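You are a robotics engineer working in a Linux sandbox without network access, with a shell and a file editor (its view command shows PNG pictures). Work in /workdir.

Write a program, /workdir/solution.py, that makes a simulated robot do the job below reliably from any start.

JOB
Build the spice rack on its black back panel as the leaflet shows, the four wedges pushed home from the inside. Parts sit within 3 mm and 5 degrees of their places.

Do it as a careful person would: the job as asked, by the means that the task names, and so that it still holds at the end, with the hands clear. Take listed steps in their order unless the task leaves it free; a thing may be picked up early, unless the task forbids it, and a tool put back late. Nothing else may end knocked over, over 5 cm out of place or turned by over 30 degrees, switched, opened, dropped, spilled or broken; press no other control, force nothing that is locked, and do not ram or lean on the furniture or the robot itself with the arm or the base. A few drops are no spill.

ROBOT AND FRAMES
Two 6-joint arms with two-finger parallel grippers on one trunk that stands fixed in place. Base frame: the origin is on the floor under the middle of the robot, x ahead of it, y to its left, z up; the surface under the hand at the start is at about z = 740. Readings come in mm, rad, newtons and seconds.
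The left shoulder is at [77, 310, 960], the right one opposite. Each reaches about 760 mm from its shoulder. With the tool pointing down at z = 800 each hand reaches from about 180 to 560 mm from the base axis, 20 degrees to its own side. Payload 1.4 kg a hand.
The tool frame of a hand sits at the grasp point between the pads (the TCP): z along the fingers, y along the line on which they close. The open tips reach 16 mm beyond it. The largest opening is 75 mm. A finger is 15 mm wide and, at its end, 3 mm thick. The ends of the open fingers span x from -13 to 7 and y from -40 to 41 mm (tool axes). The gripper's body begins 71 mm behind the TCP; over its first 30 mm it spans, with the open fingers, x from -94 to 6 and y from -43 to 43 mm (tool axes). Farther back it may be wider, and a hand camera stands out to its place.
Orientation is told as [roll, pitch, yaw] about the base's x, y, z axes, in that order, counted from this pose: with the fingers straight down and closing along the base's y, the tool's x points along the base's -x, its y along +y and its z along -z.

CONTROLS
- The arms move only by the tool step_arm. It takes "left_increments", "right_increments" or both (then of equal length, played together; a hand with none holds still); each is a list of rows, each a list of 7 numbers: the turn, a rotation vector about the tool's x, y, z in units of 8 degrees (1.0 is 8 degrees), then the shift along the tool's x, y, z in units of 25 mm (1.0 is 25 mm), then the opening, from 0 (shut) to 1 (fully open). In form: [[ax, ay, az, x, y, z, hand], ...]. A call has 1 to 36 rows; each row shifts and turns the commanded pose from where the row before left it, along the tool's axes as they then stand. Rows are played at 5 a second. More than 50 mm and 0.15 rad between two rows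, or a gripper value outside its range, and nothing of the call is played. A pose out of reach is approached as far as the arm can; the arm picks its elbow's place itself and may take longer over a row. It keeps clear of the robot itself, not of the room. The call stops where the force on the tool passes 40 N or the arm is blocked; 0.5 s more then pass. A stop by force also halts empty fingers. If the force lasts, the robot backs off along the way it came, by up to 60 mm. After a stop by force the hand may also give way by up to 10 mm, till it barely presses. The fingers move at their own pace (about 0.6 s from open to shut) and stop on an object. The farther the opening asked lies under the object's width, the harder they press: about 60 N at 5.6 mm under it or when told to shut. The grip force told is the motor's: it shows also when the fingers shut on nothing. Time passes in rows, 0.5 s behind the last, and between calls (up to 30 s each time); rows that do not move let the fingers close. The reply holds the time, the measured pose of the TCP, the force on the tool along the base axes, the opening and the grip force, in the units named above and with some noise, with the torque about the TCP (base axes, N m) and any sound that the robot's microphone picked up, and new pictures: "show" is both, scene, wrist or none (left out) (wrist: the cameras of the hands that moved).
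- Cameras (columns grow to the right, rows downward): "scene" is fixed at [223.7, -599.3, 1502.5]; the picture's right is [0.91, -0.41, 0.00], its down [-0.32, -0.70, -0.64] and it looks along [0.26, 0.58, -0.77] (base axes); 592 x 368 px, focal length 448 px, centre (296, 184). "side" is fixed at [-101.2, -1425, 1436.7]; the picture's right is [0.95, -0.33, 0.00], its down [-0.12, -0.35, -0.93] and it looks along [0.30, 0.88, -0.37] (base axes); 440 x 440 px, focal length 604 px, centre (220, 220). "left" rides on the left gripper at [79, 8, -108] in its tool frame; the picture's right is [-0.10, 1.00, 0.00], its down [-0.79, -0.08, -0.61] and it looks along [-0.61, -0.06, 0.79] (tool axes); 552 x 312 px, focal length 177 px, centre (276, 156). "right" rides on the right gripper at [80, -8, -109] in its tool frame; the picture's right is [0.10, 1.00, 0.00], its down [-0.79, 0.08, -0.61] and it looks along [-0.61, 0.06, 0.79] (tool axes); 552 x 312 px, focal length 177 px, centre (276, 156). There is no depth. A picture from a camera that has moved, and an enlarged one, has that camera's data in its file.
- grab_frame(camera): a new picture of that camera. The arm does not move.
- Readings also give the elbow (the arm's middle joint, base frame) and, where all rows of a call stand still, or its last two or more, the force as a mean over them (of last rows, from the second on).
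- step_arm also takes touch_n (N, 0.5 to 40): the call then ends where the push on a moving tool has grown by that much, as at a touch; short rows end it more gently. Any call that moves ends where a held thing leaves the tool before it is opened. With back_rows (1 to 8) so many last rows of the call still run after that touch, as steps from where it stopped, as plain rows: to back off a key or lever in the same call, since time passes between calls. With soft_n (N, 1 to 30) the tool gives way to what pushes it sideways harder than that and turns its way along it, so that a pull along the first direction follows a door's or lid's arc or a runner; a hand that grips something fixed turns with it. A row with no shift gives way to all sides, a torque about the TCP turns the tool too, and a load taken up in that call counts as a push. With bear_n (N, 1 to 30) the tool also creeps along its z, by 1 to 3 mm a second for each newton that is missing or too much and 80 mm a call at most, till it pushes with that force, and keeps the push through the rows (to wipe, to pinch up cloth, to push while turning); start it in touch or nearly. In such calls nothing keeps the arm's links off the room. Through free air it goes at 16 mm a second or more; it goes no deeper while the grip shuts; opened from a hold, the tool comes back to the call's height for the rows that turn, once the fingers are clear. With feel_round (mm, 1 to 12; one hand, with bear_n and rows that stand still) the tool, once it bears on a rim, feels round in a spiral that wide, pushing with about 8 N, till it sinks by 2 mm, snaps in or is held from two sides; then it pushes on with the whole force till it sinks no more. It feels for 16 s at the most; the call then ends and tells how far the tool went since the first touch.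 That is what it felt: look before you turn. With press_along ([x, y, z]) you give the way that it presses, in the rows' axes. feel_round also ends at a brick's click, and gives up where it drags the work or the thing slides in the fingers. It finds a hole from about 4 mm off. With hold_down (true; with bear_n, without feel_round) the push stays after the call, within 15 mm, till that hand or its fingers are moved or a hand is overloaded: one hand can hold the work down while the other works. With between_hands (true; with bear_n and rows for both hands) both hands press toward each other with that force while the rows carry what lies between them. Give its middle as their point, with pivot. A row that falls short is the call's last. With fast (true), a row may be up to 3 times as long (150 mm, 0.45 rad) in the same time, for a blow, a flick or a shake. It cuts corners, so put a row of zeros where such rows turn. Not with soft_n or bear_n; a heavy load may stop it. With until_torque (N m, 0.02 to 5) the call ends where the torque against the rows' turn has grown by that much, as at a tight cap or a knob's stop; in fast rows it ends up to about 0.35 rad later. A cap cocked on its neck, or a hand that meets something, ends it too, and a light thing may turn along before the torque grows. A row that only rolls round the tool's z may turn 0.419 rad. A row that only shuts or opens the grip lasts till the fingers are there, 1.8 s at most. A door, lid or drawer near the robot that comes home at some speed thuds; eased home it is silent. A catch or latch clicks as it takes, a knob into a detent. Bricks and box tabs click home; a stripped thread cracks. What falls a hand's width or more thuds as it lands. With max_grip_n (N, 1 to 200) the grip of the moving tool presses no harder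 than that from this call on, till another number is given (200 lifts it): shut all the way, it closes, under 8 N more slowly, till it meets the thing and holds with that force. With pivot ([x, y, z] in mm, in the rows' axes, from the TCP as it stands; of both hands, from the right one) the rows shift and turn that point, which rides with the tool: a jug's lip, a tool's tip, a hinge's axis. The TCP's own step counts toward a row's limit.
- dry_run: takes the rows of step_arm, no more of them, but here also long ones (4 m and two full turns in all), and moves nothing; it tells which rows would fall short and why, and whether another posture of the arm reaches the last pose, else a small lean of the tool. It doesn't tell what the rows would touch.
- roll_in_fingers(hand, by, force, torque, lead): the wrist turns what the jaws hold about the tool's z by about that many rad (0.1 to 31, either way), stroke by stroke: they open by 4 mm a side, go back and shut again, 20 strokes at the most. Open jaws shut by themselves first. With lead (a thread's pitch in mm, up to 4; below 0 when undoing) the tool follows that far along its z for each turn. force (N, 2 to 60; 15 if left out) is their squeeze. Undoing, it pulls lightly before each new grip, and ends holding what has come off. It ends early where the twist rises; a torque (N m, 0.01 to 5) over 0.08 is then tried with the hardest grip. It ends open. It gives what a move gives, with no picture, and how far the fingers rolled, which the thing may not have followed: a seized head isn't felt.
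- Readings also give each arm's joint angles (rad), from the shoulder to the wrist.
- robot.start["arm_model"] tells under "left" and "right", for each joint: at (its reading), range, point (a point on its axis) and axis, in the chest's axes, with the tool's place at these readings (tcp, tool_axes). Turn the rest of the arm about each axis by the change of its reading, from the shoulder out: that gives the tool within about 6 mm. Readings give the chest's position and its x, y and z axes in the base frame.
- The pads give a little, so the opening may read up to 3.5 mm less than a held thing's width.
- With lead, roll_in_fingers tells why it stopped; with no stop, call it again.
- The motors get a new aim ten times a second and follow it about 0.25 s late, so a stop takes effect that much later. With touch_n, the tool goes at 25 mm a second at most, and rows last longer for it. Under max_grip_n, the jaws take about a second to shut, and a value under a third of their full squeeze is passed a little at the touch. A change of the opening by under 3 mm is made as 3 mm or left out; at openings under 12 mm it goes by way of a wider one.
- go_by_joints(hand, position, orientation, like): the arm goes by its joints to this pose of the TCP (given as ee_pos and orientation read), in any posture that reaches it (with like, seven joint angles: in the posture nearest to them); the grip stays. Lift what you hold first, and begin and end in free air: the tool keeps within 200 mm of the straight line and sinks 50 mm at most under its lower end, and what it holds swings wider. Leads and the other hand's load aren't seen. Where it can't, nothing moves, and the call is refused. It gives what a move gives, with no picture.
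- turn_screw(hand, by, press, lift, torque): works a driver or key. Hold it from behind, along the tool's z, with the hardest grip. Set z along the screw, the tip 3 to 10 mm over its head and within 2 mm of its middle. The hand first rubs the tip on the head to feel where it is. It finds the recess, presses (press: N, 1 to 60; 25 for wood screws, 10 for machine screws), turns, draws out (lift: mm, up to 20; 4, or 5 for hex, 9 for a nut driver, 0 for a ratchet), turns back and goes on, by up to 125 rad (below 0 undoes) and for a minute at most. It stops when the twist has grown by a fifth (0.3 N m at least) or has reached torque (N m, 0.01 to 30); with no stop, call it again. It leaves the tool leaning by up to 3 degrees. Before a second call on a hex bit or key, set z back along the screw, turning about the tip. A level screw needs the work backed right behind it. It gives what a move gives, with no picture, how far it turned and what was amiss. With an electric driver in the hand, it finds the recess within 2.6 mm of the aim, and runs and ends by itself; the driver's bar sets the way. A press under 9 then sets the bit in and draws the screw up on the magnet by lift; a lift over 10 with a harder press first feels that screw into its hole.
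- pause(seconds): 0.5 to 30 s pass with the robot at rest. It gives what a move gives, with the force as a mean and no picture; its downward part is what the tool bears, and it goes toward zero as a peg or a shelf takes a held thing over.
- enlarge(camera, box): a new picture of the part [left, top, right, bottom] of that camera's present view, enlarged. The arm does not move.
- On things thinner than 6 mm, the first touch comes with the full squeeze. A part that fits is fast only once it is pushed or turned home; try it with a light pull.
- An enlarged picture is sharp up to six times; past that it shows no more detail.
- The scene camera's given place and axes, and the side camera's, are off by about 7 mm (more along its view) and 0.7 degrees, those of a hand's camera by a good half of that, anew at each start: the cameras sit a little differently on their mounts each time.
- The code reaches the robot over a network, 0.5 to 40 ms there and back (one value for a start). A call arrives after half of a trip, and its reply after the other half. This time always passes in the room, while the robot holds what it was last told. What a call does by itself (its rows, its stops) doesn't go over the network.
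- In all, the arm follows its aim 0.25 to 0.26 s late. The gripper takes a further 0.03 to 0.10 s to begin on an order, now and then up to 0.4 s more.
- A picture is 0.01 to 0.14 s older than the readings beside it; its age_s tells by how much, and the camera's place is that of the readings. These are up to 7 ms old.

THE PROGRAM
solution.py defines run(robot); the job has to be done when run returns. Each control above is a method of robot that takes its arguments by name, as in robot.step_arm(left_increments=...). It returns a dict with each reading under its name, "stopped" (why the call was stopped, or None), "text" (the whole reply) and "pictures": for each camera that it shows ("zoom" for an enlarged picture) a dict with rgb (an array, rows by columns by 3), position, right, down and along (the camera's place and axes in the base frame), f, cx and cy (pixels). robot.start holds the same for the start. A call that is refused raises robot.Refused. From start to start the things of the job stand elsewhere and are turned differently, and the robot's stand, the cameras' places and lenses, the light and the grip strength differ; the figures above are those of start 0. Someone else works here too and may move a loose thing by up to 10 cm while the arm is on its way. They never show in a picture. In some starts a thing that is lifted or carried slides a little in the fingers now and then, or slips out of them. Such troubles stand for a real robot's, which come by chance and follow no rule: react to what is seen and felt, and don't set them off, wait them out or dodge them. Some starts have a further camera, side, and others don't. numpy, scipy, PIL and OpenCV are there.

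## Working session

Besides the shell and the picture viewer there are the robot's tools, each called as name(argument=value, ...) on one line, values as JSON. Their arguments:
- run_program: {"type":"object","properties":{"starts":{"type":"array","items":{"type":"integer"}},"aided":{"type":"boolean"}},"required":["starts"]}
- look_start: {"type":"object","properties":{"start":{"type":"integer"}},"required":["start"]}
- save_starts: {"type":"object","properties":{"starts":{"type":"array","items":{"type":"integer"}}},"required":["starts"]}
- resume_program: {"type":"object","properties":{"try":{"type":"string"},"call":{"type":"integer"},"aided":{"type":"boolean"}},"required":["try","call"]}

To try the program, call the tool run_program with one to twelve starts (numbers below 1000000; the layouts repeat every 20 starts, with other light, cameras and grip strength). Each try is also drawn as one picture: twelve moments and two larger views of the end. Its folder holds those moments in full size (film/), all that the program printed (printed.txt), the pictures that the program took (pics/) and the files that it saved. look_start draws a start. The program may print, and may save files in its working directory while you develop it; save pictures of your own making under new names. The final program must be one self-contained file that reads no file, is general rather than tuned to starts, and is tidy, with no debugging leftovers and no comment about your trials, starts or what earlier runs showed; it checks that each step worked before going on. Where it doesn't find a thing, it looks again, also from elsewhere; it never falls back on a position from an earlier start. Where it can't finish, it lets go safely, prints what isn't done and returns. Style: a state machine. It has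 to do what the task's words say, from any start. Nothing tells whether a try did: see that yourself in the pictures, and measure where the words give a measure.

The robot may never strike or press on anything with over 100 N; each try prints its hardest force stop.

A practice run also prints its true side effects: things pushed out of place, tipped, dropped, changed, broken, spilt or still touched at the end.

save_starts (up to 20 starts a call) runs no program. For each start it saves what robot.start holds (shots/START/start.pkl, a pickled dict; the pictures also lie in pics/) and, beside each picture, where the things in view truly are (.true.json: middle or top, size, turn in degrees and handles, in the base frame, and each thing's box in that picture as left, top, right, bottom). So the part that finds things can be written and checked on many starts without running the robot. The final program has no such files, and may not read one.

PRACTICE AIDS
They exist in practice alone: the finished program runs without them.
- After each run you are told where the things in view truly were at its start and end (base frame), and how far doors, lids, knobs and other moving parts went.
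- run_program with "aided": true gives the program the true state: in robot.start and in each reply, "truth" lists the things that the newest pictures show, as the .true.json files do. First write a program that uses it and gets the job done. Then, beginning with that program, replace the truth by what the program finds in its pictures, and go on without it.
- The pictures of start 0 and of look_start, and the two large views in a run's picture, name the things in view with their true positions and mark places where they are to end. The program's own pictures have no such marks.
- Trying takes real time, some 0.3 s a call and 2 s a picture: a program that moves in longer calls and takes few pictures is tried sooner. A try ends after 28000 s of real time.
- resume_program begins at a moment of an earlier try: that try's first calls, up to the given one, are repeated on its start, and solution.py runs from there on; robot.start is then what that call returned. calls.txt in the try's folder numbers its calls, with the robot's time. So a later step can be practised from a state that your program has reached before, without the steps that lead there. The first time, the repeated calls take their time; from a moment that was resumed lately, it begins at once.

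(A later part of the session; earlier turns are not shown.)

View /workdir/runs/043_start163/film.png

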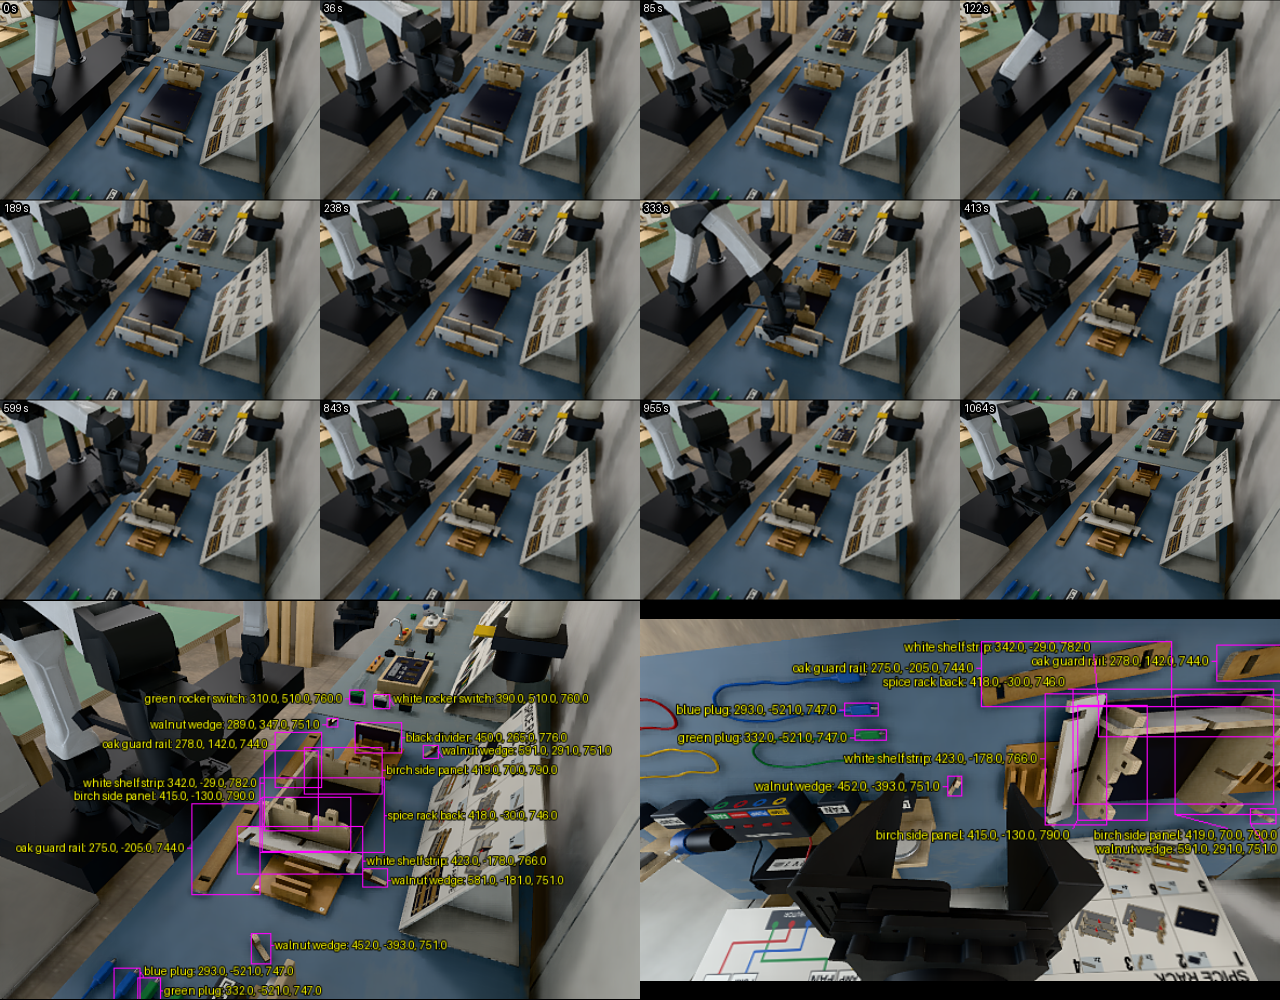

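```bash
cd /workdir; ls; wc -l src/*
```

```text
__pycache__
build.py
dev.py
devrun.py
e1.py
e10.py
e11.py
e12.py
e13.py
e14.py
e15.py
e16.py
e2.py
e3.py
e4.py
e5.py
e6.py
e7.py
e8.py
e9.py
ed.py
exp1.py
exp2.py
exp3.py
exp4.py
exp5.py
exp6.py
exp7.py
exp8.py
fallback_034.py
fallen.py
fd.py
final.py
fing.py
fing2.py
geo.py
inj.py
job0.py
kcal.pkl
kcal.py
kcal2.py
kin.py
lay.py
lib0.py
mock.py
mock2.py
pics
plan_all.py
rect.py
relook.py
runs
sd.py
sheet.py
shots
show.py
solution.py
src
src_030
src_031
src_032
src_034
src_039
src_040
src_042
src_043
start0
sv.py
t1.py
t10.py
t11.py
t12.py
t13.py
t14.py
t15.py
t16.py
t17.py
t18.py
t19.py
t2.py
t20.py
t21.py
t22.py
t23.py
t24.py
t25.py
t26.py
t27.py
t28.py
t29.py
t3.py
t30.py
t31.py
t32.py
t33.py
t34.py
t35.py
t36.py
t37.py
t38.py
t39.py
t4.py
t40.py
t41.py
t42.py
t43.py
t44.py
t45.py
t5.py
t6.py
t7.py
t8.py
t9.py
v
whole.py
   249 src/a_geom.py
   313 src/b_fit.py
   363 src/c_arm.py
   274 src/d_plan.py
   290 src/e_work.py
   412 src/f_survey.py
   673 src/g_job.py
  2574 total
```

```bash
cd /workdir; cat src/d_plan.py
```

```text
# ---------------------------------------------------------------- grasps and free space

class Grasp:
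    """A way to hold a part: the tool's pose in the part's frame, the width between the pads, and its drawback.
    It is given for the part in some attitude. With a slew or a lean the hand comes at an angle,
    and the closing fingers turn the part into line."""

    def __init__(self, attitude, tip, turn, tilt, slew, lean, width, air, cost):
        def tool(heading, roll):
            place = inv(attitude) @ shift(*tip) @ shift(z=5.7 * abs(np.sin(np.radians(tilt))))
            return place @ rot("z", heading) @ rot("x", roll) @ rot("y", -tilt) @ DOWN @ shift(-1, 0, -TIP)

        self.tool, self.approach = tool(turn, 0), tool(turn + slew, lean)
        self.width, self.opening = width, width + 2 * air + 30 * abs(np.tan(np.radians(slew)))
        self.slew, self.cost = slew, cost + ((tilt - 5) / 22) ** 2


def grasps(spots, width, air, turns=(0, 180), tilts=(-20, -10, 0, 8, 16, 24, 32, 38, 44), slews=(0,), leans=(0,), attitude=np.eye(4)):
    """Grasps with the fingertips at each of the spots, given as (x, y, z, drawback)."""
    return [Grasp(attitude, spot[:3], *angles, width, air, spot[3])
            for spot, *angles in itertools.product(spots, turns, tilts, slews, leans)]


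def grasps_from_either_end(spots, width, air):
    """Grasps at spots given as (distance from the middle toward the hand's camera, z, drawback)."""
    return [grasp for turn, way in ((0, -1), (180, 1))
            for grasp in grasps([(way * x, 0, z, cost) for x, z, cost in spots], width, air, [turn])]


def grasps_on_fallen_wedge():
    """Across the length, the head or the tongue of a wedge that lies on a face, and across a face from all round."""
    choices, tilts = [], (-34, -17, 0, 15, 30, 44)
    for way in (-1, 1):
        lying = rot("x", 90 * way)
        choices += grasps([(0, 8.5 * way, -3, 10)], 46, 5, (90, -90), tilts, attitude=lying)
        choices += grasps([(-15, 0, -2, 10), (-15, 0, 0.5, 12)], 22, 5, tilts=tilts, attitude=lying)
        choices += grasps([(3, 7 * way, -2, 11), (12, 7.4 * way, -1, 14)], 8, 4, tilts=tilts, attitude=lying)
    for pitch in range(-135, 181, 45):
        turned = rot("y", pitch)
        spots = [(*apply(turned, middle) - [0, 0, 3], 10) for middle in ((-15, 0, 0), (5, 0, -7))]
        choices += grasps(spots, 9, 5, tilts=(-17, 0, 17), attitude=turned)
    return choices + grasps([(0, 0, 3, 10)], 46, 5, (90, -90), tilts, attitude=rot("x", 180))


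# Grasps with this drawback or more are meant for parts that have fallen.
MAKESHIFT = 10

# Long parts are best held so that the hand's camera sees their near end.
GRASPS = {
    BACK: grasps([(x, TABS[0][0], -2.5, 0) for x in (-118.15, 118.15)], 23.7, 4.5, (90, -90), (-10, 0, 10, 20, 30)),
    SIDE: grasps_from_either_end([(-25, -12, 1.5), (0, -12, 0.4), (20, -12, 0), (45, -12, 1.2)], 12, 9),
    SHELF: grasps_from_either_end([(-22, 0, 3), (48, -4, 0), (65, -4, 1.2)], 9, 9),
    DIVIDER: grasps_from_either_end([(x, z, (x / 20) ** 2 + z / 4) for x in (-12, 0, 12) for z in (0, 10)], 9, 9),
    RAIL: (grasps_from_either_end([(-30, -3.5, 3), (0, -3.5, 1.2), (30, -3.5, 0), (55, -3.5, 1.5)], 34, 9)
           + grasps([(x, 0, -3.5, 6) for x in (-80, 80)], 34, 7, tilts=(0, 16))
           + grasps([(x, 0, -1.2, 10) for x in (-60, 0, 60)], 34, 6, tilts=(0, 16), leans=(-6, 6))
           + grasps([(x, 0, 0, 12 + abs(x) / 20) for x in (-70, -35, 0, 35, 70)], 34, 5, tilts=(-20, 0, 20, 40))
           + [grasp for roll in (-90, 90)
              for grasp in grasps([(x, 0, 2, 12) for x in (-50, 0, 50)], 9, 6, tilts=(0, 20), attitude=rot("x", roll))]),
    WEDGE: (grasps([(-18, 0, -7.5, 0), (-4, 0, -9, 1.5)], 9, 8) + grasps([(-18, 0, -7.5, 0)], 9, 8, [180], (4, 12))
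            + grasps([(0, 0, -9, 9)], 46, 7, (90, -90))
            + grasps([(-15, 0, -7.5, 0.5)], 9, 8, tilts=(24, 32, 38, 44), slews=(-48, -32, -16, 16, 32, 48))
            + grasps([(-15, 0, -2, 5)], 9, 7, tilts=(0, 16, 32), leans=(-20, -10, 10, 20)) + grasps_on_fallen_wedge()),
}

# The attitudes in which a fallen part may be let go so that it settles as it should stand, or else on a face.
RIGHTED = {WEDGE: [np.eye(4)] + [rot(axis, angle) for axis in "xy" for angle in (-12, 12)],
           RAIL: [rot("x", angle) for angle in (0, -44, 44)]}
ON_A_FACE = {WEDGE: [rot("x", angle) for angle in (-90, 90, -102, 102)], RAIL: []}
HOVER, LIFT = shift(z=-55), shift(z=35)


class Obstacles:
    """Things that the gripper, and what it carries, must keep off."""

    ENOUGH = 15.0

    def __init__(self, things, points=np.zeros((0, 3))):
        self.points = np.vstack([points] + [apply(t.world, t.board.skin) for t in things])

    def plus(self, board, T):
        return Obstacles([Node(T, None, board)], self.points)

    def around(self, T, radius=330):
        return Obstacles([], self.points[np.linalg.norm(self.points - T[:3, 3], axis=1) < radius])

    def clearance(self, tool, width, load=None):
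        """How much more room there is than the least that is needed, in millimetres."""
        local = apply(inv(tool), self.points)
        near = local[(np.abs(local - [0, 0, -105]) < [125, 85, 145]).all(1)]
        folded = np.c_[near[:, 0], np.abs(near[:, 1]) - width / 2, near[:, 2]]
        tests = [(s, folded, [0, width / 2, 0]) for s in FINGER] + [(s, near, 0) for s in (PALM, CAMERA, WRIST)]
        room = self.ENOUGH
        for solid, points, offset in tests + ([(load, local, 0)] if load else []):
            corners = solid.corners + offset
            lowest = apply(tool, corners if solid is load else np.vstack([corners, corners * [1, -1, 1]]))[:, 2].min()
            above_bench = lowest - BENCH_Z - solid.margin if solid is not FINGER[0] else 5 * (lowest - BENCH_Z - 0.3)
            room = min(room, above_bench, solid.distance(points).min(initial=np.inf) - solid.margin)
        return room

    def room_for(self, board, T):
        """Distance from the board's bounding box to the nearest thing that reaches above its foot."""
        local = apply(inv(T), self.points)
        local = local[local[:, 2] > 1.5 - board.size[2] / 2]
        return (np.abs(local) - board.size / 2)[:, :2].max(1).min(initial=np.inf)


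def posture_cost(margin):
    return np.where(margin > 0.06, (0.22 / (np.maximum(margin, 0) + 0.05)) ** 2, np.inf)


def reach(hands, board, poses, costs):
    """For each of the board's poses, the least total of the given costs and the posture's, over hands and grasps."""
    best = np.full(len(poses), np.inf)
    for hand, row in zip(hands, costs):
        row = row + (from_above(board, poses[0]) if len(poses) else np.inf)
        useful = [k for k in np.argsort(row)[:24] if np.isfinite(row[k])]
        if useful:
            tools = np.array(poses)[:, None] @ np.array([GRASPS[board][k].tool for k in useful])
            margin = hand.postures(tools.reshape(-1, 4, 4))[1].reshape(len(poses), -1)
            best = np.minimum(best, (posture_cost(margin) + row[useful]).min(1))
    return best


def from_above(board, T):
    """For each grasp, 0 if its hand is above the board at this pose, else infinity."""
    return np.array([0 if (T @ grasp.tool)[2, 2] < -0.68 else np.inf for grasp in GRASPS[board]])


def access(hands, board, T, obstacles, costs=0.0, entry=None):
    """Adds to the costs, for each hand and grasp, that of taking the board from pose T or, given the entry pose,
    of bringing it there; with the coming and going of the open fingers. Infinite where that cannot be done."""
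    costs, obstacles = np.zeros((len(hands), 1)) + costs + from_above(board, T), obstacles.around(T)
    useful, with_board = np.flatnonzero(np.isfinite(costs).any(0)), obstacles.plus(board, T)
    if not len(useful):
        return costs
    choices = [GRASPS[board][k] for k in useful]
    held = np.array([g.approach if entry is None else g.tool for g in choices])
    tools = np.stack([T @ held, T @ held @ HOVER, (LIFT @ T if entry is None else entry) @ held, T @ held @ shift(z=-25)], 1)
    openings = np.repeat([g.opening for g in choices], 3)
    costs[:, useful] += [posture_cost(hand.postures(tools[:, :3].reshape(-1, 4, 4), openings)[1].reshape(-1, 3).min(1))
                         for hand in hands]
    for k, grasp, way in zip(useful, choices, tools):
        if np.isfinite(costs[:, k]).any():
            room = min([obstacles.clearance(tool, grasp.width) for tool in way[[0, 2]]]
                       + [with_board.clearance(tool, grasp.opening) for tool in way[[0, 1, 3]]])
            squeeze = 2 / (1 + room) if room >= 0 else 2 - 8 * room if room > -1 else np.inf
            costs[:, k] += grasp.cost / 2 + squeeze + (entry is None) * (grasp.slew / 25) ** 2
    return costs


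def stopover(hands, board, spots, release, taking, placing, now, later):
    """The best of the spots, given as (pose, drawback), for putting a board down between two grasps. The release is
    the pose, from the spot, in which it is let go. Returns the cost of both moves, the costs of the first
    for each hand and grasp, and the pose to let go in."""
    poses, drawbacks = np.array([T for T, _ in spots]).reshape(-1, 4, 4), np.array([drawback for _, drawback in spots])
    bounds = reach(hands, board, poses @ release, taking) + drawbacks
    bounds[np.isfinite(bounds)] += reach(hands, board, poses[np.isfinite(bounds)], placing)
    best = (np.inf, None, None)
    for tried, k in enumerate(np.argsort(bounds)[:60]):
        if bounds[k] + 0.1 * tried + 0.5 >= best[0]:
            break
        first = access(hands, board, poses[k] @ release, now, taking, LIFT @ poses[k] @ release)
        if first.min() + placing.min() + drawbacks[k] < best[0]:
            cost = first.min() + access(hands, board, poses[k], later, placing).min() + drawbacks[k]
            best = min(best, (cost, first, poses[k] @ release), key=lambda choice: choice[0])
    return best


def raised(q, share):
    """A posture on the way from q to the arm being drawn in and up."""
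    return q + share * (np.array([q[0], 0.15, 1.6, 1.3, np.pi / 2, q[5]]) - q)


def find_route(hand, goal, obstacles, load, detour):
    """Postures, one for each row of a move, that lead to the goal posture with room to spare.
    On the way the arm is drawn in and up by at least the share that the detour gives."""
    width = max(hand.width, hand.opening)
    ends = [hand.pose_at(q) for q in (hand.q, goal)]
    end_room = [obstacles.clearance(T, width, load) for T in ends]
    best = None
    for shares in sorted(itertools.product([s for s in (0, 0.2, 0.4, 0.7, 1.0) if s >= detour], repeat=2), key=sum):
        stops = [hand.q, raised(hand.q, shares[0]), raised(goal, shares[1]), goal]
        fine = np.vstack([a + np.linspace(0, 1, 61)[1:, None] * (b - a) for a, b in zip(stops, stops[1:])])
        tools = hand.pose_at(np.vstack([hand.q, fine]))
        turns = Rotation.from_matrix(tools[:-1, :3, :3].swapaxes(1, 2) @ tools[1:, :3, :3]).magnitude()
        effort = np.cumsum(np.maximum(np.linalg.norm(np.diff(tools[:, :3, 3], axis=0), axis=1) / 36, turns / 0.11) + 1e-9)
        rows = int(np.ceil(effort[-1])) + 1
        ease = np.arange(1, 3 * rows + 1) / (3 * rows)
        route = np.stack([np.interp(ease * effort[-1], effort, joint) for joint in fine.T], 1)
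        arm_room = hand.room_at(route, width)
        lack = max(0.0, min(15, arm_room[0], arm_room[-1]) - 2 - arm_room.min())
        for T in hand.pose_at(route):
            need = min([12.0] + [room + 0.3 * gap(T, end)[0] - 1.5 for room, end in zip(end_room, ends)])
            lack = max(lack, need - obstacles.clearance(T, width, load))
            if best is not None and lack >= best[0]:
                break
        if best is None or lack < best[0]:
            best = (lack, route[2::3])
        if lack <= 0:
            break
    return best[1]


def viewpoint(watcher, worker, tools, points, facing, things, obstacles):
    """The best pose from which a hand sees the points along the facing direction while the other hand is at the
    tool poses, or None."""
    middle, mount = points.mean(0), watcher.camera.local
    poses = np.array([shift(*middle) @ rot("z", bearing) @ shift(-distance, 0, height) @ rot("z", heading) @ DOWN @ shift(*-mount[:3, 3])
                      for bearing in range(-160, 161, 16) for distance, height in ((150, 190), (190, 200), (240, 220), (300, 260))
                      for heading in (-60, -40, 0, 40, 60)])
    eyes = (poses @ mount)[:, :3, 3]
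    sights = points - eyes[:, None]
    lengths = np.linalg.norm(sights, axis=2)
    in_camera = sights @ (poses @ mount)[:, :3, :3]
    framed = (np.abs(in_camera[..., :2]) < in_camera[..., 2:] * [1.25, 0.6]).all(2)
    worth = framed * (0.35 + np.abs(sights @ facing) / lengths) * 250 / lengths
    postures, margins = watcher.postures(poses, 75)
    busy = [worker.linkage.spheres(q) for q in worker.postures(tools)[0]]
    best = (0.0, None)
    for k in np.argsort(-worth.sum(1)):
        if worth[k].sum() <= best[0]:
            break
        centres, radii = watcher.linkage.spheres(postures[k], 75)
        apart = min((np.linalg.norm(centres[:, None] - c, axis=2) - radii[:, None] - r).min() for c, r in busy)
        if margins[k] < 0.2 or apart < 30 or obstacles.clearance(poses[k], 75) < obstacles.ENOUGH:
            continue
        clear = (1 - cast(things, eyes[k], sights[k])[0]) * lengths[k] < 15
        for i, sight in enumerate(sights[k]):
            ray = Obstacles([], eyes[k] + np.linspace(0.2, 0.95, 30)[:, None] * sight)
            clear[i] &= ray.clearance(poses[k], 75) > 2 and ray.clearance(tools[0], worker.width) > 0
        best = max(best, (worth[k] @ clear, poses[k]), key=lambda b: b[0])
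    return best[1]


class BenchMap:
    """A grid over the bench that tells where it is known to be bare."""

    PITCH = 4.0
    CORNER = np.array([120.0, -600.0])
    SHAPE = (180, 300)

    def __init__(self):
        self.cells = np.indices(self.SHAPE).transpose(1, 2, 0) * self.PITCH + self.CORNER
        self.bare = np.zeros(self.SHAPE, bool)

    def under(self, board, T, margin=0.0):
        """The cells under the board's bounding box."""
        outline = apply(T, board.corners() + margin * np.sign(board.corners()))[:, :2]
        mask = np.zeros(self.SHAPE, np.uint8)
        hull = cv2.convexHull(np.rint((outline - self.CORNER)[:, ::-1] / self.PITCH * 8).astype(np.int32))
        return cv2.fillConvexPoly(mask, hull, 1, shift=3) > 0

    def under_any(self, things, margin=0.0):
        return np.any([self.under(t.board, t.world, margin) for t in things] + [np.zeros(self.SHAPE, bool)], axis=0)

    def spots(self, board, taken, patch=20):
        """For each patch of the bench and each heading, the roomiest pose for the board, and its drawback."""
        free = self.bare & ~self.under_any(taken)
        room = cv2.distanceTransform(free.astype(np.uint8), cv2.DIST_L2, 3) * self.PITCH
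        half = int(board.size[0] / 2 / self.PITCH) + 3
        offsets = np.indices((2 * half + 1,) * 2).transpose(1, 2, 0) * self.PITCH - half * self.PITCH
        found = []
        for yaw in range(0, 360, 30 if board is WEDGE else 15):
            footprint = (np.abs(offsets @ rot("z", yaw)[:2, :2]) <= board.size[:2] / 2 + 1).all(-1)
            least = cv2.erode(room, footprint.astype(np.uint8), borderValue=0)
            for i, j in itertools.product(*[range(0, n, patch) for n in self.SHAPE]):
                part = least[i:i + patch, j:j + patch].clip(0, 45)
                if part.max() >= 14:
                    centre = self.cells[i:, j:][np.unravel_index(part.argmax(), part.shape)]
                    found.append((shift(*centre, BENCH_Z + board.size[2] / 2) @ rot("z", yaw), (22 / part.max()) ** 2))
        return found
```

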